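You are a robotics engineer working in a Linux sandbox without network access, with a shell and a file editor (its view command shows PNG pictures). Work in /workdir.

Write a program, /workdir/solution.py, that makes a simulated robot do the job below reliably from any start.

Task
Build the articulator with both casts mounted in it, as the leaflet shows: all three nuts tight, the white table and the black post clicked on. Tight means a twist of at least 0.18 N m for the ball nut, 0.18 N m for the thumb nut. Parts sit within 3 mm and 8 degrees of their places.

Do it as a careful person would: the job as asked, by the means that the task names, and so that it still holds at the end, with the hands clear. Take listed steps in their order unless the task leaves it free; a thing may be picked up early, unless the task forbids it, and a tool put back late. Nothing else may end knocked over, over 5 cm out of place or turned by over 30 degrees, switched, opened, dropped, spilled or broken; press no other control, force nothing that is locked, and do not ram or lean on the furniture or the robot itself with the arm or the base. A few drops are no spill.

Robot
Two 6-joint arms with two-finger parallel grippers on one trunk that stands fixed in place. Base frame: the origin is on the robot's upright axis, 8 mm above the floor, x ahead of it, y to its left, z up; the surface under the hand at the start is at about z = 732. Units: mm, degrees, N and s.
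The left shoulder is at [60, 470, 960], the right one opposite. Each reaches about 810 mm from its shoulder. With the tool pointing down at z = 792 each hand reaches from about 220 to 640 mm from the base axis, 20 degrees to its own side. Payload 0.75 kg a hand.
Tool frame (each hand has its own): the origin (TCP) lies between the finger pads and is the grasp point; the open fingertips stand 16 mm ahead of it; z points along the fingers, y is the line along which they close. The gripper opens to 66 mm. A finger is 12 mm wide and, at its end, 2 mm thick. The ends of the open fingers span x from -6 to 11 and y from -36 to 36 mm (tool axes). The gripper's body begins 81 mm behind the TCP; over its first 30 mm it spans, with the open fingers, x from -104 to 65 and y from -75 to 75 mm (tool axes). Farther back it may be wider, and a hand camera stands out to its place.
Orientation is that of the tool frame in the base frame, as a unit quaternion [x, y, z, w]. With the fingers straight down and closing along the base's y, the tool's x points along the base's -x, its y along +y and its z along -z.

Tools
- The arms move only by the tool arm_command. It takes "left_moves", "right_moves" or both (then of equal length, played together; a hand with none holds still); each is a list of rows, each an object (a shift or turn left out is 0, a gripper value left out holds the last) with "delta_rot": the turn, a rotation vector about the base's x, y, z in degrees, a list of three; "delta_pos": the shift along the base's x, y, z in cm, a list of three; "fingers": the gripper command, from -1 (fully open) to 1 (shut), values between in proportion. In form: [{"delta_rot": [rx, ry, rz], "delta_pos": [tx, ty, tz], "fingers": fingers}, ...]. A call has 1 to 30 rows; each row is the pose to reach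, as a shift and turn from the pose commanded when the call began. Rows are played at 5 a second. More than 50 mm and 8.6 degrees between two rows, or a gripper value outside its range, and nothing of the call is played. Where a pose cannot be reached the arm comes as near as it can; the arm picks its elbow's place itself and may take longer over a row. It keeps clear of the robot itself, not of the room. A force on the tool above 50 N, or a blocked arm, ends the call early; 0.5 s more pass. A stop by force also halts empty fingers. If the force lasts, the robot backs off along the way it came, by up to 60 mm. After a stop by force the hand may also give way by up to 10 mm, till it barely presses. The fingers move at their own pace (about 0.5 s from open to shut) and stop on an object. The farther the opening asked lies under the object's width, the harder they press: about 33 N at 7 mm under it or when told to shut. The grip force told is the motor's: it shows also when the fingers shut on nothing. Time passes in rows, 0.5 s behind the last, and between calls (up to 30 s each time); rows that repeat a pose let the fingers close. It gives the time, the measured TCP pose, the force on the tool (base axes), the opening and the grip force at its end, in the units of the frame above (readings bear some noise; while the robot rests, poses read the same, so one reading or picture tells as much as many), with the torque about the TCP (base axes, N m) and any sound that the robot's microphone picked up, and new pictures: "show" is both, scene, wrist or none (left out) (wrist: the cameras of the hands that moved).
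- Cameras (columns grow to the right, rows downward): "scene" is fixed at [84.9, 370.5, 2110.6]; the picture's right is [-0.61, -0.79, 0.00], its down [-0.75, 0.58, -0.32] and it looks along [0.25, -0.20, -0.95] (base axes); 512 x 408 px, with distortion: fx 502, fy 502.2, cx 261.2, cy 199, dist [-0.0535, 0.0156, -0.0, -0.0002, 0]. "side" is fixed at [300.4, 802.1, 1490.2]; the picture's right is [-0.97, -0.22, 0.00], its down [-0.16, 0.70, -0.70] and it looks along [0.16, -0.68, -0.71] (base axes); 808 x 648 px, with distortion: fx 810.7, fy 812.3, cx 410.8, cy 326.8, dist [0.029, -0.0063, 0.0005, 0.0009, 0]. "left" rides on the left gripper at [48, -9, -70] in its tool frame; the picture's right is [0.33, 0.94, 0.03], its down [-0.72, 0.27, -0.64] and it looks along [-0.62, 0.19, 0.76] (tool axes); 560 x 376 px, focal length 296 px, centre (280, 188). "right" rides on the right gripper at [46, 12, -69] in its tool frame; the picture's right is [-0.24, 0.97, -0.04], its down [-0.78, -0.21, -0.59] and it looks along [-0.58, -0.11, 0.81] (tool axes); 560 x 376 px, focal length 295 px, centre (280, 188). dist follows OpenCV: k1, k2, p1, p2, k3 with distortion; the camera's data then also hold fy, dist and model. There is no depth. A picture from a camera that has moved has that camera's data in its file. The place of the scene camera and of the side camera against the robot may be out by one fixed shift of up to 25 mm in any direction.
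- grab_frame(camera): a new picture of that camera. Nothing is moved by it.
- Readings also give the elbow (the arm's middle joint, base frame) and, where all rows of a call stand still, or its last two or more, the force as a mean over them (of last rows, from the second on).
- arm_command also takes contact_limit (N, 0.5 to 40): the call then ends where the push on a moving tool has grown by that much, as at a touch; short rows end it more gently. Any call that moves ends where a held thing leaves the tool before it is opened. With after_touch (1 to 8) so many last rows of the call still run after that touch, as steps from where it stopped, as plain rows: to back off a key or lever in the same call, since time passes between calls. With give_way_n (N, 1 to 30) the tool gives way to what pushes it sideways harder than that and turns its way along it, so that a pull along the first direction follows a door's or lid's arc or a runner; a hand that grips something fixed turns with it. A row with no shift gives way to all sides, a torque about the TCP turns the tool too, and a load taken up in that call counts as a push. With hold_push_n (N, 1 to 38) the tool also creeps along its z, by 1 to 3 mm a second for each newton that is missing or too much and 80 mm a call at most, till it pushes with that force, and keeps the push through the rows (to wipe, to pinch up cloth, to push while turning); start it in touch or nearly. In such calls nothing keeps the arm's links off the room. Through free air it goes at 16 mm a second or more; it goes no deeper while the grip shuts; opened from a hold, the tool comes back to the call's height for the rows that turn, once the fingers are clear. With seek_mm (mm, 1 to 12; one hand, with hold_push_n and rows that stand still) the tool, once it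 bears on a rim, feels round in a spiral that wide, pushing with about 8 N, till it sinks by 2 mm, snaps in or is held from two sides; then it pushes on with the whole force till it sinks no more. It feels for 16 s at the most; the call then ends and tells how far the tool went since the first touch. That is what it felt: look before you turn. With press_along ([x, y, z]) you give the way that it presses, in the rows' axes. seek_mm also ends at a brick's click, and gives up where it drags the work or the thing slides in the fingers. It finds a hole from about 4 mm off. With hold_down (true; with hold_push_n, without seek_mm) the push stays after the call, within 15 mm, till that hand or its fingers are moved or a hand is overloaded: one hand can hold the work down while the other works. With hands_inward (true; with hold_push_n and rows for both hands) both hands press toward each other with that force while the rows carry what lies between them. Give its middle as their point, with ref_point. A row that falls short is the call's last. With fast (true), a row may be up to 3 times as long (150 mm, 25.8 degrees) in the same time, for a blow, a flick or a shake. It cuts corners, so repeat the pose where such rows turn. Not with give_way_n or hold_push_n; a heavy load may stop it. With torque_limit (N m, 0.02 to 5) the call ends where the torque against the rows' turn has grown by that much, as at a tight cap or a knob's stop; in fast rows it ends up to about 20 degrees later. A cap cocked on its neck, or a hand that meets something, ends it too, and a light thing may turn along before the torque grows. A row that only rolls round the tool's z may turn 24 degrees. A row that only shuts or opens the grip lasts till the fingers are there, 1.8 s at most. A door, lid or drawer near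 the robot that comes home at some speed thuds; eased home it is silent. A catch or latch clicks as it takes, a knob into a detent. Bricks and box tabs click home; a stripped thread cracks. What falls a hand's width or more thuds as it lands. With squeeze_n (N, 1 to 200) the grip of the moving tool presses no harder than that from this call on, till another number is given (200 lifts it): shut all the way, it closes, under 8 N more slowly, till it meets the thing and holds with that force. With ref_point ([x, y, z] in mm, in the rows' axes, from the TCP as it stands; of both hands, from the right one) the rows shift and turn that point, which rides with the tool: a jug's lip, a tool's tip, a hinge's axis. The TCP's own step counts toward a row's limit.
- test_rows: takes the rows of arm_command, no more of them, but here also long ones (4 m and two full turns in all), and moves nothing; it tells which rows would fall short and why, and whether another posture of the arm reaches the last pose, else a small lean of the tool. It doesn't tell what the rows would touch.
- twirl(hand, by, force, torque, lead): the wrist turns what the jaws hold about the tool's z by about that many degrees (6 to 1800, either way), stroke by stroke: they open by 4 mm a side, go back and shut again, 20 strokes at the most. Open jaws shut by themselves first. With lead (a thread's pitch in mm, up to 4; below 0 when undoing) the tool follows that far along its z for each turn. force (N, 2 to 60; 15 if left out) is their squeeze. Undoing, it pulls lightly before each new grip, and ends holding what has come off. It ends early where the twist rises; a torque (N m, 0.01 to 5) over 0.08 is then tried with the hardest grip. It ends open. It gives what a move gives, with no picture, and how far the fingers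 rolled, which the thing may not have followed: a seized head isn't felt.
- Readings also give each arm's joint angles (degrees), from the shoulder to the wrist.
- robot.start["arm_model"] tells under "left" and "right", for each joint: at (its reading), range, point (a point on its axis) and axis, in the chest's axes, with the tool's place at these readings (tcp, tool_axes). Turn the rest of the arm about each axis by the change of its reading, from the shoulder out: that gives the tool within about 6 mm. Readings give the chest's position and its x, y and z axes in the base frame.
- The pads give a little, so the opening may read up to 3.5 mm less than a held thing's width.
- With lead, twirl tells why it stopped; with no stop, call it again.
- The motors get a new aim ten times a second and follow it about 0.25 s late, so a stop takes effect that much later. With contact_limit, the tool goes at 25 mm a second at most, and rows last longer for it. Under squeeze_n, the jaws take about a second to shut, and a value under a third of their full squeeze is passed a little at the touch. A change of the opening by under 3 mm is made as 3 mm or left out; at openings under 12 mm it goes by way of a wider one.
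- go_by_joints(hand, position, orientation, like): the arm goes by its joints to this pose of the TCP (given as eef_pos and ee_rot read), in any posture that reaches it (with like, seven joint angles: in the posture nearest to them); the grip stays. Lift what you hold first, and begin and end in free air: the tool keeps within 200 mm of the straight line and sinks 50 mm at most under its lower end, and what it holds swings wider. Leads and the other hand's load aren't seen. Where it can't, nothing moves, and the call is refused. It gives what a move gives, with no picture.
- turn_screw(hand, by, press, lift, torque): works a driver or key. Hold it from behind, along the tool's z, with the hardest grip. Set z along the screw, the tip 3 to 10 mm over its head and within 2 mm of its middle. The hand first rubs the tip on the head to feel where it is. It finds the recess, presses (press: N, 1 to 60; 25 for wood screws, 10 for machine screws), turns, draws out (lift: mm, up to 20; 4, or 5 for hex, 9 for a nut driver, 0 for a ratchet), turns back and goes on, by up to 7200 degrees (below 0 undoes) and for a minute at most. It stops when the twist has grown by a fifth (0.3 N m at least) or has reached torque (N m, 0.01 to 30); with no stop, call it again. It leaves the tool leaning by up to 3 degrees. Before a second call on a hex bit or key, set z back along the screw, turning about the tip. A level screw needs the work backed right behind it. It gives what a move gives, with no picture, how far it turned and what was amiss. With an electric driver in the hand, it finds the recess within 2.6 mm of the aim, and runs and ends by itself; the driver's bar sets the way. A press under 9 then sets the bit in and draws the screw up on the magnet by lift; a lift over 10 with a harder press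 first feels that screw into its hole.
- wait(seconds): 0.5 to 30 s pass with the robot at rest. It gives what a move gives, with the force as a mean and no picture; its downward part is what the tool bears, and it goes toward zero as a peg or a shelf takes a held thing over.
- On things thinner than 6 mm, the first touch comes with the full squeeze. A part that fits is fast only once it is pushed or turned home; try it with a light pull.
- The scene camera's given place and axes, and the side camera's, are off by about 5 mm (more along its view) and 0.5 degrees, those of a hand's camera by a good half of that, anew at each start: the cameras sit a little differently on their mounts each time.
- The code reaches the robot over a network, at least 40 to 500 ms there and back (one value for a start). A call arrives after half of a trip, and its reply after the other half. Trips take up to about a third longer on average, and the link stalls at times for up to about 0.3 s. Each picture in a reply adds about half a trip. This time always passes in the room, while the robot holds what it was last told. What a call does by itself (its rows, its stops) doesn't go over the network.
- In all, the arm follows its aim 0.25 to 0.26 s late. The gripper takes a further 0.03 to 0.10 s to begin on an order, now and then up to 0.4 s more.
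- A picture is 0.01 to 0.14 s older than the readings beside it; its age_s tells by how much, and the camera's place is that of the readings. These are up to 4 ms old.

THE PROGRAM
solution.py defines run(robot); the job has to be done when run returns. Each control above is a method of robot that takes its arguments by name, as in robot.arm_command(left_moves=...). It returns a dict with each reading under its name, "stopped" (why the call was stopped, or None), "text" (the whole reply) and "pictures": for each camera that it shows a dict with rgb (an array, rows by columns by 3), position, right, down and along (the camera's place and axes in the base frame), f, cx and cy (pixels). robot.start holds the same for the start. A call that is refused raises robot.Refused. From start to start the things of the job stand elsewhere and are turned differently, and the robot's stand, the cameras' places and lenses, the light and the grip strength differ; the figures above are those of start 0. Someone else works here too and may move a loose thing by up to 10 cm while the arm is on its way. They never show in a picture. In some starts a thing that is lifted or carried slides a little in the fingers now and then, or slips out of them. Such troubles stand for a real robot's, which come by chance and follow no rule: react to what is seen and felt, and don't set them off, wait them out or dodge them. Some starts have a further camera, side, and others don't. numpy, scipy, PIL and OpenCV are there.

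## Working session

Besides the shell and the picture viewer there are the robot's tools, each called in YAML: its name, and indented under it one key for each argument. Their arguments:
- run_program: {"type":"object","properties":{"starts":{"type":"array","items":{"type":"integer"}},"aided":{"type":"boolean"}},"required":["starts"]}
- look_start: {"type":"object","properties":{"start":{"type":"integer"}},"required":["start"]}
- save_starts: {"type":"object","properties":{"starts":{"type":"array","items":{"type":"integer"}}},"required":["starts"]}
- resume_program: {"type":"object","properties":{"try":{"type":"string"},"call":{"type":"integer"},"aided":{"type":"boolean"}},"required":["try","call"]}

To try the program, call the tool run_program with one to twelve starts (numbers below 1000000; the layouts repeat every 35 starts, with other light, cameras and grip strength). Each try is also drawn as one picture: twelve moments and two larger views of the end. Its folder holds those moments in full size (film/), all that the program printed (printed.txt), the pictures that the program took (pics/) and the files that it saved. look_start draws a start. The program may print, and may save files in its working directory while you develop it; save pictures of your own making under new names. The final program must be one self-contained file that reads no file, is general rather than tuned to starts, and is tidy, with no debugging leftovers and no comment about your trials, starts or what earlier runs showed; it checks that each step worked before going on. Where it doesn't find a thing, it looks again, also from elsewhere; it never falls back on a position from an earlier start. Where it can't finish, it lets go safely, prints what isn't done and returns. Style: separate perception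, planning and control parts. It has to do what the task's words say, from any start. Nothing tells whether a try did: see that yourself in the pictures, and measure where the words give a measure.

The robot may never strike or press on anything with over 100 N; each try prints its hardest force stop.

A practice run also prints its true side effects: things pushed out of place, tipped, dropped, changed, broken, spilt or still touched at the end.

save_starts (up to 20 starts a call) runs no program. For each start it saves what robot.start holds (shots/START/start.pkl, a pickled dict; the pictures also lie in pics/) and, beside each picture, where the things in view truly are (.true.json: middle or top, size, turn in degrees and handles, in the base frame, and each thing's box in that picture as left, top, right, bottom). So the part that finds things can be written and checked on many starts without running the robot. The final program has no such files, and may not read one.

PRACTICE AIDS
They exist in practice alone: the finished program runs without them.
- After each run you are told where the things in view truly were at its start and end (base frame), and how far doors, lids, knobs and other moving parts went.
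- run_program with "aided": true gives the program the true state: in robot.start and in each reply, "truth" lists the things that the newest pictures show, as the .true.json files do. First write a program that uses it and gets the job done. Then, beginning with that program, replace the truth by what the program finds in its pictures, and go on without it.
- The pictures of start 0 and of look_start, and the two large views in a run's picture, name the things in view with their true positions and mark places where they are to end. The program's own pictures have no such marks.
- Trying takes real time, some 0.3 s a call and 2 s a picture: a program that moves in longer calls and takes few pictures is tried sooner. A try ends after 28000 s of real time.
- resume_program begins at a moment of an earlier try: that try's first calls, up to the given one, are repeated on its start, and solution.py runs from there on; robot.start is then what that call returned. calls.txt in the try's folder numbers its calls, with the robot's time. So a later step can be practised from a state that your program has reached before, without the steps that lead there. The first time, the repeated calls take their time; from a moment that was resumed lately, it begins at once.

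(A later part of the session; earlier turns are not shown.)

```bash
cd /workdir && rm -f STOP dev/resume.txt; cat dev/hx.py; cat solution.py; cat lg
```

```text
"""dev harness: logging, pickling, resume"""
import sol,pickle,copyreg,time,os,traceback,glob
from sol import *
from PIL import Image
np.set_printoptions(precision=1,suppress=True,linewidth=250)
KIND={'articulator frame':FRAME,'upper arm':ARM,'cross bar':CROSS_BAR,'black mounting plate':BLACK_PLATE,'red mounting plate':RED_PLATE,'wax bite':WAX,'yellow mounted cast':YELLOW_CAST,'blue mounted cast':BLUE_CAST,'pin table':TABLE,'thumb nut':THUMB_NUT,'ball nut':BALL_NUT,'column':COLUMN,'prop post':POST,'incisal pin':PIN}
def kind_of(n): return next(k for k in KIT if k.name==n)
def shape_of(n): return kind_of(n).shape
sol.kind_of=kind_of; sol.shape_of=shape_of; kind_of.__module__=shape_of.__module__='sol'
copyreg.pickle(Kind,lambda k:(kind_of,(k.name,))); copyreg.pickle(Shape,lambda s:(shape_of,(next(k.name for k in KIT if k.shape is s),)))
class S: n=0; job=None; depth=0; pic=0; truth=[]; shots=[]
def log(*a): print(f'{S.n:4d}'+' '*S.depth,*a,file=open('log.txt','a'))
def f(v): return '('+' '.join(f'{x:.1f}' for x in v)+')'
def extra(r):
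    t=r['text'].split('chest axes')[-1].strip().split('\n')[1:]
    return ' | '.join(l for l in t if l.strip() and not l.startswith(('stopped','stops so far')) and 'mean force' not in l and '.png' not in l and not l.startswith(('pictures','truth')))[:300]
class Rob:
    def __init__(s,r): s.r=r; s.start=r.start; s.Refused=r.Refused
    def arm_command(s,**kw):
        r=s.r.arm_command(**kw); S.n+=1
        if r.get('pictures') and 'truth' in r: S.truth=r['truth']
        e=extra(r)
        if r['stopped'] or e: log('!!',r['stopped'] or '',e)
        return r
def state(p):
    W=S.job.world; F=W.part(FRAME); P=p.place(); c=carry(W.sized(P),p.shape.centre)
    o=f'bel {f(c)} y{heading(P[:3,0]):.0f} t{angle_between(P[:3,2],UP):.1f}'
    T=[t for t in S.truth if KIND.get(t['name']) is p.kind]
    if T:
        t=min(T,key=lambda t:np.linalg.norm(t['centre']-c)); o+=f" | true-bel {f(t['centre']-c)} y{t['yaw']:.0f} t{t.get('tilt',0):.0f}"
        tf=[t for t in S.truth if KIND.get(t['name']) is FRAME]
        if tf and p.parent is F:
            tf=tf[0]; o+=' inframe '+f((rot_z(tf['yaw']).T@(np.array(t['centre'])-tf['centre'])+(0,0,tf['size'][2]/2-t['size'][2]/2))/W.scale+(F.shape.centre-p.shape.centre)*(1,1,0))
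    if p.parent is F: o+=' loc '+f(p.local[:3,3]/W.scale)
    return o
def overlay(arm,parts,tag):
    W=S.job.world; sh=arm.shot(); im=cv2.resize((255*(arm.reply['pictures'][arm.side]['rgb']/255.)**.7).astype(np.uint8),None,fx=2,fy=2,interpolation=cv2.INTER_CUBIC)
    for p in parts:
        c=Contour(sh.view,p.shape,W.belief.relation(arm.hand.camera,p)[0],W.scale,W.screens(arm.hand,p))
        for u in np.round(c.pixels*2+.5).astype(int): im[u[1]:u[1]+2,u[0]:u[0]+2]=(255,0,255)
    Image.fromarray(im).save(f'o{S.n:04d}_{tag}.jpg',quality=88)
def wrap_(cls,name,after=None,before=None,indent=False):
    fn=getattr(cls,name)
    def g(self,*a,**k):
        if before: before(self,*a,**k)
        S.depth+=indent
        try: r=fn(self,*a,**k)
        except Trouble as e:
            if not hasattr(e,'told'): e.told=1; log('TROUBLE',e)
            raise
        finally: S.depth-=indent
        if after: after(self,r,*a,**k)
        return r
    setattr(cls,name,g)
def dump(tag):
    j=S.job; A=j.worker.arms.values(); r=next(iter(A)).robot
    for a in A: a.robot=None
    pickle.dump(j,open(f's{S.n}.pkl','wb'))
    for a in A: a.robot=r
    log('DUMP',tag,'t',max(a.reply['time_s'] for a in A),'real',round(time.time()-S.t0))
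def ft(a): return f"F{f(a.reply[a.side+'_ft_force'])} T{a.reply[a.side+'_torque'][2]} w{a.opening} tip{f(carry(a.tool,FINGERTIP))}"
def tool(T): return f'lean {np.degrees(np.arctan2(-T[2,0],-T[2,2])):.0f} tilt {np.degrees(np.arcsin(T[2,1])):.0f}'
def install():
    for n in ('search','put_down','hover','insert','push_home','touch','screw','recover','let_go','tighten','tour','poke'):
        if hasattr(Worker,n): wrap_(Worker,n,before=lambda s,*a,n=n,**k:log(n),indent=True)
    wrap_(Worker,'pick',before=lambda s,a,p,g:log('pick',a.side,p.kind.name,tool(p.place()@g.tool),'q',a.hand.joints_for(p.place()@g.tool).round()),indent=True)
    wrap_(Worker,'look',lambda s,r,a,p,*_,**k:(log(f'look {p.kind.name} {r:.2f}',state(p)),overlay(a,[p]+s.world.riders(p)+[q for q in [s.world.load(a.side)] if q and p is s.frame],p.kind.name.split()[0])))
    def law(s,r,a,*_,**k):
        p=s.world.load(a.side); log('work',r,state(s.frame),*(['\n'+' '*(9+S.depth),state(p)] if p else [])); overlay(a,[s.frame]+[q for q in s.world.parts if q is p or q.parent is s.frame],'work')
    def rec(W,sh,p):
        a=S.job.worker.arms[sh.side]; pickle.dump((W,(a.side,a.reply['pictures'][a.side],a.joints,a.ways,a.opening),W.kit.index(p),S.truth),open(f'w{S.n:04d}_{W.kit.index(p)}.pkl','wb'))
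    wrap_(World,'watch',before=rec)
    def fa(F,p,shots,area): pickle.dump((F,p,[(s.side,s.view.raw,s.joints,s.ways,s.opening) for s in shots],area,S.truth),open(f'f{S.n:04d}.pkl','wb'))
    wrap_(Finder,'suspects',lambda F,r,*_:log('suspects',*map(f,r)),fa); wrap_(Finder,'find_frame',lambda F,r,*_:log('found',r,state(S.job.frame)),lambda F,s,a:fa(F,None,s,a))
    wrap_(Finder,'find_tumbled',lambda F,r,p,*_:log('found',round(r,2),state(p)),fa); wrap_(View,'__init__',lambda v,r,p:setattr(v,'raw',p))
    wrap_(Arm,'wiggle',lambda a,r,*_:log('wiggled',ft(a)),lambda a,*_:log('wiggle',ft(a)))
    wrap_(Worker,'lower',lambda s,r,a,pl,*_,**k:log('lower',r,f(s.world.load(a.side).place()[:3,3]-pl()[:3,3]),tool(a.tool),ft(a)))
    wrap_(Worker,'close_on',lambda s,r,a,p,g:log('shut',round(g.width,1),ft(a)))
    wrap_(Arm,'settle',lambda a,r,g,p,*_,**k:log('settle',f(a.miss(g,p))))
    wrap_(Arm,'press',lambda a,r,F,*_,**k:log('press',a.side,F,ft(a)))
    wrap_(Arm,'spin',lambda a,r,*_,**k:log('spin',r,round(a.joints[5]),ft(a)))
    wrap_(Arm,'play',lambda a,r,*_,**k:print(S.n,int(a.side=='left'),int(r),*np.round([*a.aim,*a.joints,*a.reply[a.side+'_ft_force'],*a.reply[a.side+'_torque'],a.burden,a.reply['time_s']],2),file=open('aims.txt','a')))
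    wrap_(Arm,'start_afresh',before=lambda a:log('ASTRAY',a.side,a.aim-a.slack_aim(),a.joints.round())); wrap_(Arm,'tug',lambda a,r:log('tug',r,ft(a)))
    wrap_(Arm,'lift',lambda a,r,*_:log('burden',round(a.burden,1),ft(a) if a.pace<.3 else ''))
    wrap_(Job,'advance',before=lambda j:dump('== '+j.steps_left[0].kind.name))
    wrap_(Arm,'shot',lambda a,r:S.shots.append((a.side,a.reply['pictures'][a.side],a.joints,a.ways,a.opening)) if not S.job.worker.planner else 0)
    def sv(s,r): pickle.dump((S.start,S.shots),open('survey.pkl','wb')); S.shots=[]; __import__('ctypes').CDLL(None).malloc_trim(0); log('scale',round(s.world.scale,3),'bench',round(s.world.bench_height,1),*[a.hand.arm.errors[:6] for a in s.arms.values()])
    wrap_(Worker,'survey',sv)
def inject(chance,seed,kinds=None):
    """opens the fingers part way through a flight with a load"""
    rng=np.random.default_rng(seed); fly=Worker.fly; done=set()
    def g(w,a,goal,*r,**k):
        p=w.world.load(a.side)
        if p and p not in done and p is not w.frame and (kinds is None or p.kind in kinds):
            done.add(p)
            if rng.uniform()<chance:
                w.park(a.partner); path=w.planner.flight(a.side,a.tool,goal); aims=[q+a.lead(q,np.zeros(6)) for q in path]
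                rows=[x for pr in zip([a.aim,*aims],aims) for x in a.rows_between(*pr,a.pace)]; n=min(len(rows),int(rng.integers(3,11))); rows=(rows+rows[-1:]*2)[:n+2]; o=forward(a.side,a.aim)
                mv=[dict(delta_pos=((t[:3,3]-o[:3,3])/10).tolist(),delta_rot=np.degrees(to_twist(pose(t[:3,:3]@o[:3,:3].T))[3:]).tolist(),**({'fingers':-1} if i>=n-1 else {})) for i,t in enumerate(forward(a.side,q) for q in rows)]
                rp=a.robot.arm_command(**{a.side+'_moves':mv}); a.take_reply(rp); a.aim=a.slack_aim() if rp['stopped'] else rows[-1]; a.grip(0)
                log('INJECTED',p.kind.name,f(p.place()[:3,3])); raise Trouble('injected drop of '+p.kind.name)
        return fly(w,a,goal,*r,**k)
    Worker.fly=g
def main(robot,steps=99):
    S.t0=time.time(); install(); R=Rob(robot); S.start=robot.start; init=Job.__init__
    def make(j,r):
        S.job=j
        if robot.start['time_s']>1:
            fn=open('/workdir/dev/resume.txt').read().strip(); S.n=int(os.path.basename(fn)[1:-4]); vars(j).update(vars(pickle.load(open(fn,'rb'))))
            for a in j.worker.arms.values(): a.robot=r
        else: init(j,r)
    Job.__init__=make
    def stop(j,p,st):
        if len(j.mounted)>=steps or os.path.exists('/workdir/STOP'): raise KeyboardInterrupt
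    wrap_(Job,'mount',before=stop)
    try: sol.run(R); log('END',len(S.job.mounted),'real',round(time.time()-S.t0))
    except KeyboardInterrupt: dump('stop')
    except Exception: log('CRASH',traceback.format_exc()[-1200:]); print('CRASH')
    if S.shots: pickle.dump((S.start,S.shots),open('survey.pkl','wb'))
import sys; sys.path.insert(0,'/workdir/dev')
import hx
def run(robot):
    hx.Job.ATTEMPTS=4
    hx.main(robot)
#!/bin/bash
# lg RUN_START from to [grep -v pattern]
d=$(ls -d /workdir/runs/*$1 | tail -1)
awk -v a=${2:-0} -v b=${3:-9999} '/^ *[0-9]+ /{n=$1} n>=a&&n<=b' $d/log.txt | grep -v "${4:-zzzz}" | sed 's/  */ /g; s/true-bel/d/; s/-0\.0/0/g; s/\.0\([ )]\)/\1/g' | cut -c1-${W:-170}
```

run_program:
  starts: [142,144,145,146,147,148,149,150]
  aided: true

```text
start 142: the program ran to its end; ended at 1738 s after 663 calls; force stops 0; side effects: none; picture: runs/043_start142/film.png
truly, at the start (base frame, mm): articulator frame middle [410.0, -40.0, 790.0], turned 92.0 degrees; column middle [423.0, 247.0, 774.0], turned -168.0 degrees; column middle [566.0, -61.0, 774.0], turned 10.0 degrees; cross bar middle [563.0, 117.0, 763.0], turned -115.0 degrees; black mounting plate middle [277.0, -87.0, 750.0], turned 176.0 degrees; yellow mounted cast middle [220.0, -338.0, 760.0], turned -12.0 degrees; wax bite middle [326.0, -268.0, 762.0], turned 71.0 degrees; blue mounted cast middle [468.0, -233.0, 763.0], turned 73.0 degrees; red mounting plate middle [372.0, -417.0, 756.0], turned 10.0 degrees; upper arm middle [465.0, 163.0, 768.0], turned -115.0 degrees; incisal pin middle [332.0, 69.0, 804.0], turned -95.0 degrees; ball nut middle [327.0, 333.0, 755.0], turned 138.0 degrees; ball nut middle [305.0, -33.0, 755.0], turned -7.0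 degrees; pin table middle [547.0, 312.0, 749.0], turned -58.0 degrees; thumb nut middle [406.0, 40.0, 750.0], turned -13.0 degrees; prop post middle [567.0, -110.0, 749.0], turned 146.0 degrees
truly, at the end (base frame, mm): articulator frame middle [412.0, -43.0, 790.0], turned 89.0 degrees; column middle [360.0, 9.0, 789.0], turned -114.0 degrees; column middle [357.0, -93.0, 789.0], turned 145.0 degrees; cross bar middle [359.0, -42.0, 825.0], turned -91.0 degrees; black mounting plate middle [410.0, -43.0, 765.0], turned 89.0 degrees; yellow mounted cast middle [410.0, -44.0, 784.0], turned 90.0 degrees; wax bite middle [410.0, -44.0, 803.0], turned 89.0 degrees; blue mounted cast middle [411.0, -44.0, 824.0], turned 89.0 degrees; red mounting plate middle [411.0, -44.0, 852.0], turned -93.0 degrees; upper arm middle [410.0, -43.0, 858.0], turned 88.0 degrees; incisal pin middle [463.0, -45.0, 823.0], turned -123.0 degrees; ball nut middle [360.0, 9.0, 842.0], turned -10.0 degrees; ball nut middle [358.0, -93.0, 842.0], turned -77.0 degrees; pin table middle [462.0, -44.0, 764.0], turned -42.0 degrees; thumb nut middle [411.0, -44.0, 864.0], turned 122.0 degrees; prop post middle [359.0, -42.0, 875.0], turned 152.0 degrees
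The articulator is built.

start 144: the program ran to its end; ended at 1628 s after 503 calls; force stops 0; side effects: none; picture: runs/043_start144/film.png
truly, at the start (base frame, mm): articulator frame middle [390.0, 129.0, 790.0], turned -78.0 degrees; column middle [644.0, 395.0, 773.0], turned 177.0 degrees; column middle [270.0, 156.0, 773.0], turned -25.0 degrees; cross bar middle [540.0, 314.0, 763.0], turned 97.0 degrees; black mounting plate middle [432.0, -10.0, 748.0], turned -178.0 degrees; yellow mounted cast middle [517.0, -3.0, 759.0], turned -118.0 degrees; wax bite middle [459.0, -111.0, 762.0], turned -82.0 degrees; blue mounted cast middle [357.0, -218.0, 761.0], turned 115.0 degrees; red mounting plate middle [531.0, -229.0, 754.0], turned -85.0 degrees; upper arm middle [427.0, 338.0, 768.0], turned -101.0 degrees; incisal pin middle [290.0, 233.0, 804.0], turned -95.0 degrees; ball nut middle [400.0, 444.0, 753.0], turned 142.0 degrees; ball nut middle [494.0, 169.0, 753.0], turned 8.0 degrees; pin table middle [291.0, 486.0, 747.0], turned -164.0 degrees; thumb nut middle [287.0, 5.0, 748.0], turned 106.0 degrees; prop post middle [363.0, -25.0, 747.0], turned -124.0 degrees
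truly, at the end (base frame, mm): articulator frame middle [345.0, 80.0, 790.0], turned 44.0 degrees; column middle [344.0, 156.0, 788.0], turned 164.0 degrees; column middle [269.0, 83.0, 788.0], turned 166.0 degrees; cross bar middle [307.0, 119.0, 825.0], turned 44.0 degrees; black mounting plate middle [689.0, -243.0, 728.0], turned 141.0 degrees; yellow mounted cast middle [517.0, -3.0, 759.0], turned -118.0 degrees; wax bite middle [456.0, -119.0, 762.0], turned -92.0 degrees; blue mounted cast middle [357.0, -218.0, 761.0], turned 115.0 degrees; red mounting plate middle [531.0, -229.0, 754.0], turned -85.0 degrees; upper arm middle [427.0, 338.0, 768.0], turned -101.0 degrees; incisal pin middle [290.0, 233.0, 804.0], turned -95.0 degrees; ball nut middle [344.0, 156.0, 843.0], turned -105.0 degrees; ball nut middle [269.0, 83.0, 843.0], turned -131.0 degrees; pin table middle [291.0, 486.0, 747.0], turned -164.0 degrees; thumb nut middle [287.0, 5.0, 748.0], turned 106.0 degrees; prop post middle [363.0, -25.0, 747.0], turned -124.0 degrees
Setback: the left arm was stopped: stopped in row 23 (left hand): the held thing left the tool; the commanded pose is now the measured one.
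Setback: the black plate is nowhere to be seen.
Setback: the black plate is nowhere to be seen.
Setback: the black plate is nowhere to be seen.
Giving up: too many setbacks in one step. Not done: black plate, white table, yellow cast, wax bite, blue cast, red plate, upper arm, thumb nut, black post, incisal pin.

start 145: the program ran to its end; ended at 1945 s after 780 calls; force stops 0; side effects: none; picture: runs/043_start145/film.png
truly, at the start (base frame, mm): articulator frame middle [387.0, -84.0, 791.0], turned -113.0 degrees; column middle [271.0, -19.0, 774.0], turned -32.0 degrees; column middle [230.0, -20.0, 774.0], turned 80.0 degrees; cross bar middle [596.0, 152.0, 762.0], turned 75.0 degrees; black mounting plate middle [224.0, -135.0, 748.0], turned 3.0 degrees; yellow mounted cast middle [230.0, -213.0, 759.0], turned 122.0 degrees; wax bite middle [350.0, -238.0, 760.0], turned -63.0 degrees; blue mounted cast middle [265.0, -442.0, 762.0], turned 23.0 degrees; red mounting plate middle [350.0, -466.0, 755.0], turned -82.0 degrees; upper arm middle [481.0, 153.0, 768.0], turned 142.0 degrees; incisal pin middle [354.0, 118.0, 806.0], turned -105.0 degrees; ball nut middle [317.0, 139.0, 764.0], turned -172.0 degrees; ball nut middle [259.0, 53.0, 754.0], turned -25.0 degrees; pin table middle [498.0, 24.0, 747.0], turned -75.0 degrees; thumb nut middle [516.0, -73.0, 748.0], turned -135.0 degrees; prop post middle [385.0, 353.0, 747.0], turned 171.0 degrees
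truly, at the end (base frame, mm): articulator frame middle [327.0, 19.0, 791.0], turned -16.0 degrees; column middle [291.0, 88.0, 790.0], turned -10.0 degrees; column middle [395.0, 58.0, 790.0], turned 7.0 degrees; cross bar middle [342.0, 73.0, 828.0], turned 164.0 degrees; black mounting plate middle [328.0, 20.0, 764.0], turned 164.0 degrees; yellow mounted cast middle [328.0, 19.0, 785.0], turned -16.0 degrees; wax bite middle [328.0, 19.0, 804.0], turned -16.0 degrees; blue mounted cast middle [328.0, 18.0, 827.0], turned -16.0 degrees; red mounting plate middle [505.0, 321.0, 755.0], turned 121.0 degrees; upper arm middle [481.0, 153.0, 768.0], turned 142.0 degrees; incisal pin middle [354.0, 117.0, 806.0], turned -105.0 degrees; ball nut middle [394.0, 58.0, 846.0], turned -128.0 degrees; ball nut middle [291.0, 88.0, 846.0], turned -133.0 degrees; pin table middle [312.0, -32.0, 763.0], turned -165.0 degrees; thumb nut middle [516.0, -73.0, 748.0], turned -135.0 degrees; prop post middle [385.0, 353.0, 747.0], turned 171.0 degrees
Setback: the left arm was stopped: stopped in row 5 (left hand): the held thing left the tool; the commanded pose is now the measured one.
Setback: the right arm was stopped: stopped in row 6 (right hand): the held thing left the tool; the commanded pose is now the measured one.
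Setback: the red plate does not sit right.
Setback: the red plate does not sit right.
Setback: the red plate does not go in.
Setback: the red plate does not go in.
Giving up: too many setbacks in one step. Not done: red plate, upper arm, thumb nut, black post, incisal pin.

start 146: the program ran to its end; ended at 1391 s after 595 calls; force stops 0; side effects: none; picture: runs/043_start146/film.png
truly, at the start (base frame, mm): articulator frame middle [424.0, 122.0, 783.0], turned -107.0 degrees; column middle [413.0, 501.0, 766.0], turned 77.0 degrees; column middle [482.0, 431.0, 766.0], turned -135.0 degrees; cross bar middle [581.0, 309.0, 755.0], turned -115.0 degrees; black mounting plate middle [298.0, -141.0, 741.0], turned 46.0 degrees; yellow mounted cast middle [389.0, -120.0, 751.0], turned -6.0 degrees; wax bite middle [352.0, -248.0, 754.0], turned -89.0 degrees; blue mounted cast middle [562.0, -55.0, 754.0], turned -164.0 degrees; red mounting plate middle [538.0, -195.0, 747.0], turned -33.0 degrees; upper arm middle [438.0, 325.0, 761.0], turned 24.0 degrees; incisal pin middle [360.0, 233.0, 798.0], turned -84.0 degrees; ball nut middle [294.0, 423.0, 746.0], turned 24.0 degrees; ball nut middle [253.0, 339.0, 746.0], turned -177.0 degrees; pin table middle [257.0, 259.0, 740.0], turned -175.0 degrees; thumb nut middle [284.0, -5.0, 740.0], turned 173.0 degrees; prop post middle [582.0, 131.0, 740.0], turned 115.0 degrees
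truly, at the end (base frame, mm): articulator frame middle [346.0, 77.0, 783.0], turned -1.0 degrees; column middle [400.0, 133.0, 781.0], turned -30.0 degrees; column middle [293.0, 134.0, 781.0], turned 165.0 degrees; cross bar middle [347.0, 133.0, 819.0], turned 179.0 degrees; black mounting plate middle [346.0, 79.0, 756.0], turned 179.0 degrees; yellow mounted cast middle [345.0, 79.0, 777.0], turned -1.0 degrees; wax bite middle [346.0, 79.0, 796.0], turned -1.0 degrees; blue mounted cast middle [346.0, 79.0, 818.0], turned -2.0 degrees; red mounting plate middle [346.0, 78.0, 848.0], turned -3.0 degrees; upper arm middle [346.0, 79.0, 854.0], turned -1.0 degrees; incisal pin middle [345.0, 23.0, 817.0], turned 0.0 degrees; ball nut middle [400.0, 133.0, 837.0], turned 62.0 degrees; ball nut middle [293.0, 134.0, 837.0], turned -163.0 degrees; pin table middle [345.0, 24.0, 755.0], turned 172.0 degrees; thumb nut middle [346.0, 78.0, 861.0], turned -20.0 degrees; prop post middle [346.0, 133.0, 872.0], turned 32.0 degrees
The articulator is built.

start 147: the program ran to its end; ended at 1723 s after 652 calls; force stops 0; side effects: none; picture: runs/043_start147/film.png
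truly, at the start (base frame, mm): articulator frame middle [450.0, -65.0, 787.0], turned -86.0 degrees; column middle [391.0, 284.0, 770.0], turned -171.0 degrees; column middle [321.0, -56.0, 770.0], turned 6.0 degrees; cross bar middle [574.0, 167.0, 757.0], turned 76.0 degrees; black mounting plate middle [543.0, -252.0, 744.0], turned 167.0 degrees; yellow mounted cast middle [414.0, -354.0, 755.0], turned 93.0 degrees; wax bite middle [422.0, -192.0, 757.0], turned -72.0 degrees; blue mounted cast middle [578.0, -351.0, 758.0], turned 56.0 degrees; red mounting plate middle [335.0, -268.0, 750.0], turned 90.0 degrees; upper arm middle [448.0, 138.0, 763.0], turned 86.0 degrees; incisal pin middle [362.0, 86.0, 802.0], turned 133.0 degrees; ball nut middle [309.0, 331.0, 749.0], turned 103.0 degrees; ball nut middle [257.0, 317.0, 749.0], turned 115.0 degrees; pin table middle [310.0, -4.0, 743.0], turned 65.0 degrees; thumb nut middle [594.0, 274.0, 743.0], turned 99.0 degrees; prop post middle [455.0, 281.0, 743.0], turned 160.0 degrees
truly, at the end (base frame, mm): articulator frame middle [326.0, -114.0, 787.0], turned 91.0 degrees; column middle [267.0, -61.0, 786.0], turned -139.0 degrees; column middle [270.0, -170.0, 786.0], turned 19.0 degrees; cross bar middle [269.0, -116.0, 824.0], turned 91.0 degrees; black mounting plate middle [324.0, -115.0, 760.0], turned -89.0 degrees; yellow mounted cast middle [324.0, -115.0, 781.0], turned 91.0 degrees; wax bite middle [324.0, -115.0, 801.0], turned 90.0 degrees; blue mounted cast middle [324.0, -115.0, 823.0], turned 90.0 degrees; red mounting plate middle [324.0, -114.0, 854.0], turned 90.0 degrees; upper arm middle [324.0, -114.0, 860.0], turned 91.0 degrees; incisal pin middle [380.0, -112.0, 822.0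], turned 131.0 degrees; ball nut middle [267.0, -61.0, 843.0], turned 13.0 degrees; ball nut middle [270.0, -170.0, 843.0], turned 87.0 degrees; pin table middle [380.0, -113.0, 759.0], turned 70.0 degrees; thumb nut middle [324.0, -114.0, 867.0], turned -88.0 degrees; prop post middle [268.0, -115.0, 878.0], turned 122.0 degrees
Setback: the yellow cast has been moved.
Setback: the fingers did not close on the black post.
Setback: the fingers did not close on the black post.
The articulator is built.

start 148: the program ran to its end; ended at 1832 s after 643 calls; force stops 0; side effects: none; picture: runs/043_start148/film.png
truly, at the start (base frame, mm): articulator frame middle [414.0, -183.0, 794.0], turned -14.0 degrees; column middle [438.0, 239.0, 776.0], turned -85.0 degrees; column middle [574.0, -2.0, 776.0], turned 47.0 degrees; cross bar middle [581.0, 103.0, 763.0], turned -74.0 degrees; black mounting plate middle [500.0, -414.0, 751.0], turned 84.0 degrees; yellow mounted cast middle [442.0, -537.0, 761.0], turned -59.0 degrees; wax bite middle [612.0, -265.0, 763.0], turned -101.0 degrees; blue mounted cast middle [377.0, -345.0, 764.0], turned -134.0 degrees; red mounting plate middle [645.0, -354.0, 757.0], turned -99.0 degrees; upper arm middle [454.0, 116.0, 769.0], turned 172.0 degrees; incisal pin middle [351.0, -31.0, 809.0], turned -80.0 degrees; ball nut middle [257.0, 222.0, 756.0], turned 147.0 degrees; ball nut middle [612.0, -99.0, 756.0], turned 142.0 degrees; pin table middle [278.0, 157.0, 750.0], turned 158.0 degrees; thumb nut middle [557.0, -140.0, 750.0], turned 93.0 degrees; prop post middle [490.0, -19.0, 749.0], turned -122.0 degrees
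truly, at the end (base frame, mm): articulator frame middle [399.0, -98.0, 794.0], turned 150.0 degrees; column middle [323.0, -120.0, 792.0], turned 109.0 degrees; column middle [418.0, -174.0, 792.0], turned 159.0 degrees; cross bar middle [371.0, -148.0, 831.0], turned -30.0 degrees; black mounting plate middle [398.0, -100.0, 766.0], turned 150.0 degrees; yellow mounted cast middle [399.0, -99.0, 787.0], turned 149.0 degrees; wax bite middle [399.0, -99.0, 807.0], turned 149.0 degrees; blue mounted cast middle [399.0, -99.0, 830.0], turned 150.0 degrees; red mounting plate middle [399.0, -99.0, 860.0], turned 149.0 degrees; upper arm middle [399.0, -99.0, 866.0], turned 150.0 degrees; incisal pin middle [426.0, -51.0, 829.0], turned 105.0 degrees; ball nut middle [323.0, -121.0, 849.0], turned 147.0 degrees; ball nut middle [418.0, -175.0, 849.0], turned -97.0 degrees; pin table middle [426.0, -51.0, 766.0], turned -67.0 degrees; thumb nut middle [399.0, -99.0, 873.0], turned 63.0 degrees; prop post middle [371.0, -147.0, 884.0], turned 162.0 degrees
The articulator is built.

start 149: the program ran to its end; ended at 1855 s after 613 calls; force stops 0; side effects: none; picture: runs/043_start149/film.png
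truly, at the start (base frame, mm): articulator frame middle [385.0, -198.0, 790.0], turned 172.0 degrees; column middle [365.0, -49.0, 773.0], turned 133.0 degrees; column middle [431.0, -68.0, 773.0], turned 81.0 degrees; cross bar middle [563.0, 51.0, 761.0], turned 65.0 degrees; black mounting plate middle [257.0, -178.0, 748.0], turned 69.0 degrees; yellow mounted cast middle [323.0, -356.0, 758.0], turned -63.0 degrees; wax bite middle [430.0, -370.0, 759.0], turned -25.0 degrees; blue mounted cast middle [267.0, -490.0, 761.0], turned -177.0 degrees; red mounting plate middle [205.0, -379.0, 754.0], turned 91.0 degrees; upper arm middle [480.0, 82.0, 767.0], turned 142.0 degrees; incisal pin middle [344.0, 24.0, 805.0], turned -92.0 degrees; ball nut middle [320.0, 241.0, 753.0], turned 26.0 degrees; ball nut middle [510.0, -66.0, 753.0], turned 123.0 degrees; pin table middle [506.0, 239.0, 747.0], turned -80.0 degrees; thumb nut middle [268.0, -105.0, 747.0], turned 16.0 degrees; prop post middle [507.0, -167.0, 746.0], turned -118.0 degrees
truly, at the end (base frame, mm): articulator frame middle [360.0, -177.0, 790.0], turned -152.0 degrees; column middle [339.0, -252.0, 788.0], turned -115.0 degrees; column middle [434.0, -202.0, 788.0], turned -149.0 degrees; cross bar middle [386.0, -227.0, 826.0], turned 28.0 degrees; black mounting plate middle [361.0, -179.0, 763.0], turned 27.0 degrees; yellow mounted cast middle [361.0, -179.0, 784.0], turned -152.0 degrees; wax bite middle [361.0, -179.0, 803.0], turned -152.0 degrees; blue mounted cast middle [361.0, -179.0, 825.0], turned -153.0 degrees; red mounting plate middle [361.0, -179.0, 855.0], turned 26.0 degrees; upper arm middle [362.0, -179.0, 861.0], turned -152.0 degrees; incisal pin middle [337.0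, -130.0, 824.0], turned 148.0 degrees; ball nut middle [338.0, -252.0, 844.0], turned -73.0 degrees; ball nut middle [433.0, -202.0, 844.0], turned 46.0 degrees; pin table middle [335.0, -130.0, 762.0], turned 118.0 degrees; thumb nut middle [361.0, -179.0, 868.0], turned 144.0 degrees; prop post middle [387.0, -227.0, 879.0], turned -65.0 degrees
The articulator is built.

start 150: the program ran to its end; ended at 1169 s after 380 calls; force stops 0; side effects: none; picture: runs/043_start150/film.png
truly, at the start (base frame, mm): articulator frame middle [408.0, -32.0, 792.0], turned -84.0 degrees; column middle [590.0, 79.0, 776.0], turned 2.0 degrees; column middle [334.0, 215.0, 785.0], turned 42.0 degrees; cross bar middle [596.0, 176.0, 766.0], turned 83.0 degrees; black mounting plate middle [430.0, -219.0, 752.0], turned 160.0 degrees; yellow mounted cast middle [290.0, -124.0, 762.0], turned 83.0 degrees; wax bite middle [510.0, -243.0, 764.0], turned -87.0 degrees; blue mounted cast middle [379.0, -353.0, 765.0], turned 117.0 degrees; red mounting plate middle [563.0, -54.0, 758.0], turned 52.0 degrees; upper arm middle [481.0, 193.0, 771.0], turned -105.0 degrees; incisal pin middle [377.0, 166.0, 807.0], turned -82.0 degrees; ball nut middle [639.0, 173.0, 757.0], turned -156.0 degrees; ball nut middle [367.0, -173.0, 757.0], turned 60.0 degrees; pin table middle [523.0, 82.0, 751.0], turned -166.0 degrees; thumb nut middle [539.0, -3.0, 751.0], turned 83.0 degrees; prop post middle [586.0, 341.0, 751.0], turned -99.0 degrees
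truly, at the end (base frame, mm): articulator frame middle [321.0, -23.0, 792.0], turned 73.0 degrees; column middle [285.0, 42.0, 791.0], turned -116.0 degrees; column middle [254.0, -56.0, 791.0], turned 161.0 degrees; cross bar middle [270.0, -7.0, 827.0], turned 73.0 degrees; black mounting plate middle [430.0, -219.0, 752.0], turned 160.0 degrees; yellow mounted cast middle [290.0, -124.0, 762.0], turned 83.0 degrees; wax bite middle [510.0, -243.0, 764.0], turned -87.0 degrees; blue mounted cast middle [379.0, -353.0, 765.0], turned 117.0 degrees; red mounting plate middle [563.0, -54.0, 758.0], turned 52.0 degrees; upper arm middle [481.0, 193.0, 771.0], turned -105.0 degrees; incisal pin middle [377.0, 166.0, 807.0], turned -82.0 degrees; ball nut middle [713.0, 208.0, 757.0], turned -159.0 degrees; ball nut middle [254.0, -56.0, 845.0], turned -78.0 degrees; pin table middle [523.0, 82.0, 751.0], turned -166.0 degrees; thumb nut middle [539.0, -3.0, 751.0], turned 83.0 degrees; prop post middle [586.0, 341.0, 751.0], turned -99.0 degrees
Setback: the ball nut is nowhere to be seen.
Setback: the ball nut is nowhere to be seen.
Setback: the ball nut is nowhere to be seen.
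Setback: the ball nut is nowhere to be seen.
Giving up: too many setbacks in one step. Not done: ball nut, black plate, white table, yellow cast, wax bite, blue cast, red plate, upper arm, thumb nut, black post, incisal pin.
```

View /workdir/runs/043_start144/film.png

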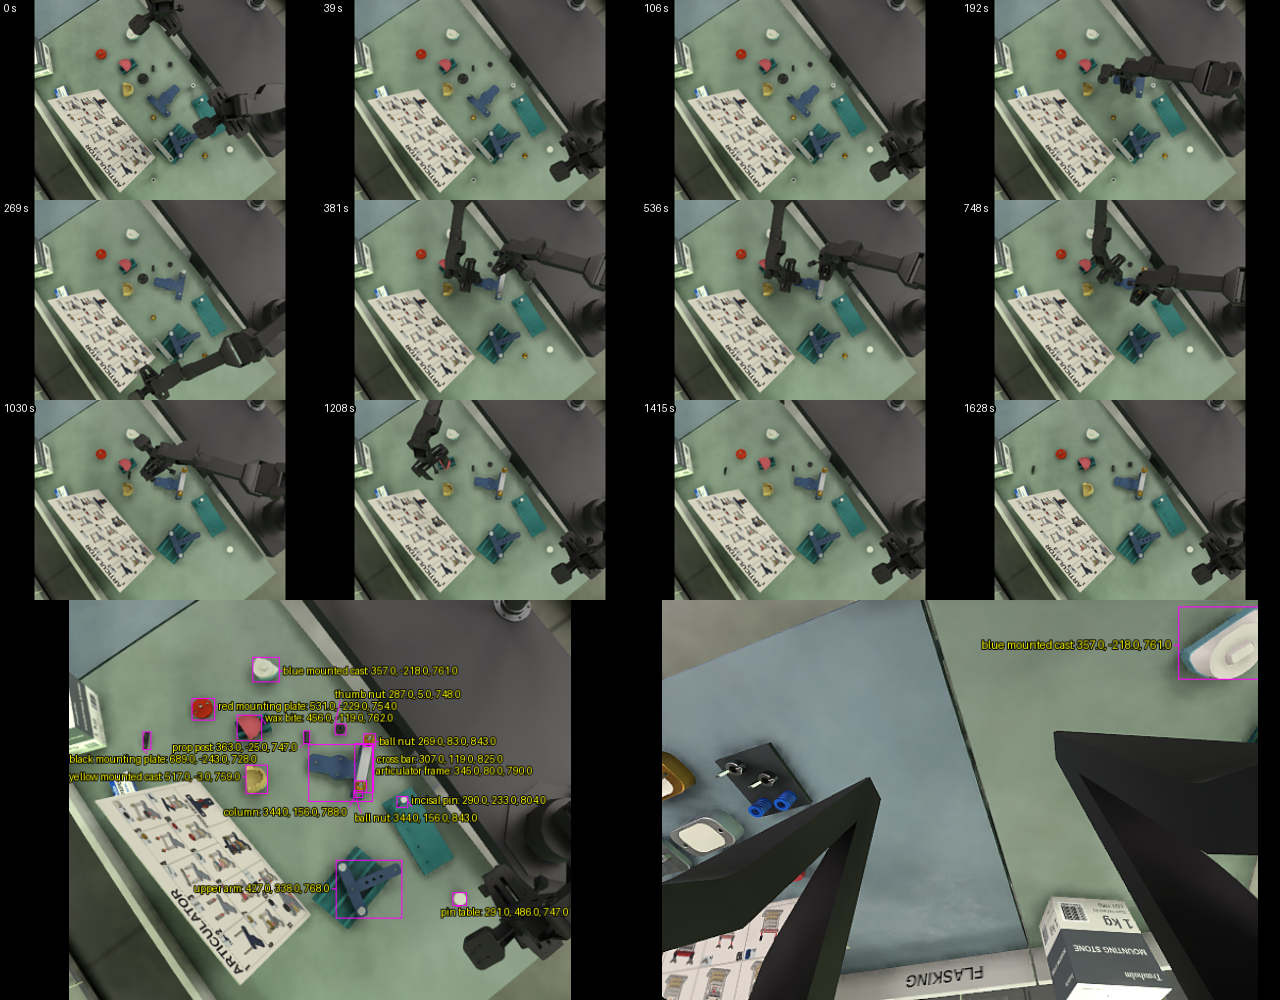

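```bash
cd /workdir && grep -n "DUMP\|TROUBLE" runs/043_start144/log.txt | tail -8; N=$(grep "DUMP == black plate" runs/043_start144/log.txt | head -1 | awk '{print $1}'); ./lg 3_start144 $N 9999 | head -70
```

```text
254: 350 DUMP == black plate t 991.8 real 1640
266: 357   TROUBLE the left arm was stopped: stopped in row 23 (left hand): the held thing left the tool; the commanded pose is now the measured one
268: 362 DUMP == black plate t 1019.9 real 1660
277: 411  TROUBLE the black plate is nowhere to be seen
279: 416 DUMP == black plate t 1264.8 real 1934
286: 451  TROUBLE the black plate is nowhere to be seen
288: 456 DUMP == black plate t 1427.5 real 2117
296: 497  TROUBLE the black plate is nowhere to be seen
 350 look frame 0.49 bel (341.3 77 789.5) y44 t0 | d (3.7 3 0.5) y44 t0
 350 look ball nut 0.39 bel (340.1 153.8 844) y44 t0.1 | d (3.9 2.2 -1) y-105 t0 inframe (52.7 54.2 90.1) loc (53 55 91.1)
 350 DUMP == black plate t 991.8 real 1640
 350 pick left black plate lean -8 tilt 0 q [ -50. 63. 44. -6. 67. -144.]
 351 look black plate 0.66 bel (426.3 -13.9 749.2) y2 t0 | d (5.7 3.9 -1.2) y-178 t0
 352 look black plate 0.67 bel (426.3 -13.9 749.2) y2 t0 | d (5.7 3.9 -1.2) y-178 t0
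 352 settle (0.1 0 -1.2)
 354 settle (-0.3 -0.4 -0.9)
 355 shut 51.5 F(-7.9 8.5 1.6) T0.02 w50.2 tip(427.3 -15.6 742.9)
 356 burden 0 
 356 look black plate 0.25 bel (426.9 -15.1 778.1) y2 t0.1 | d (6.1 4.1 -1.1) y-177 t0
 356 insert
 356 hover
 357 !! stopped in row 23 (left hand): the held thing left the tool; the commanded pose is now the measured one heard: thud
 357 TROUBLE the left arm was stopped: stopped in row 23 (left hand): the held thing left the tool; the commanded pose is now the measured one
 357 recover
 362 DUMP == black plate t 1019.9 real 1660
 362 search
 366 suspects (466.4 -69.6 6)
 372 found 0 bel (377.8 31.1 879.5) y-69 t5 | d (110.2 -102.1 -151.5) y139 t86
 372 tour
 394 suspects (194 -279 14) (494 -30 50) (482 -84 6)
 399 found 0 bel (377.8 31.1 879.5) y-69 t5 | d (186.2 -169.1 -151.5) y139 t83
 406 found 0 bel (377.8 31.1 879.5) y-69 t5 | d (207.2 -188.1 -151.5) y139 t84
 411 found 0 bel (377.8 31.1 879.5) y-69 t5 | d (219.2 -197.1 -154.5) y-41 t97
 411 TROUBLE the black plate is nowhere to be seen
 411 recover
 416 DUMP == black plate t 1264.8 real 1934
 416 search
 421 suspects
 421 tour
 443 suspects (602 -186 6) (194 -264 24)
 446 found 0 bel (377.8 31.1 879.5) y-69 t5 | d (247.2 -221.1 -151.5) y140 t83
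 451 found 0 bel (377.8 31.1 879.5) y-69 t5 | d (261.2 -233.1 -154.5) y-40 t97
 451 TROUBLE the black plate is nowhere to be seen
 451 recover
 456 DUMP == black plate t 1427.5 real 2117
 456 search
 461 suspects
 461 tour
 483 suspects (653 -234 6) (206 -315 135) (194 -267 14)
 487 found 0 bel (377.8 31.1 879.5) y-69 t5 | d (295.2 -261.1 -151.5) y140 t82
 492 found 0 bel (377.8 31.1 879.5) y-69 t5 | d (302.2 -267.1 -154.5) y-40 t98
 497 found 0 bel (377.8 31.1 879.5) y-69 t5 | d (308.2 -271.1 -153.5) y141 t89
 497 TROUBLE the black plate is nowhere to be seen
 497 recover
 503 END 5 real 2338
```

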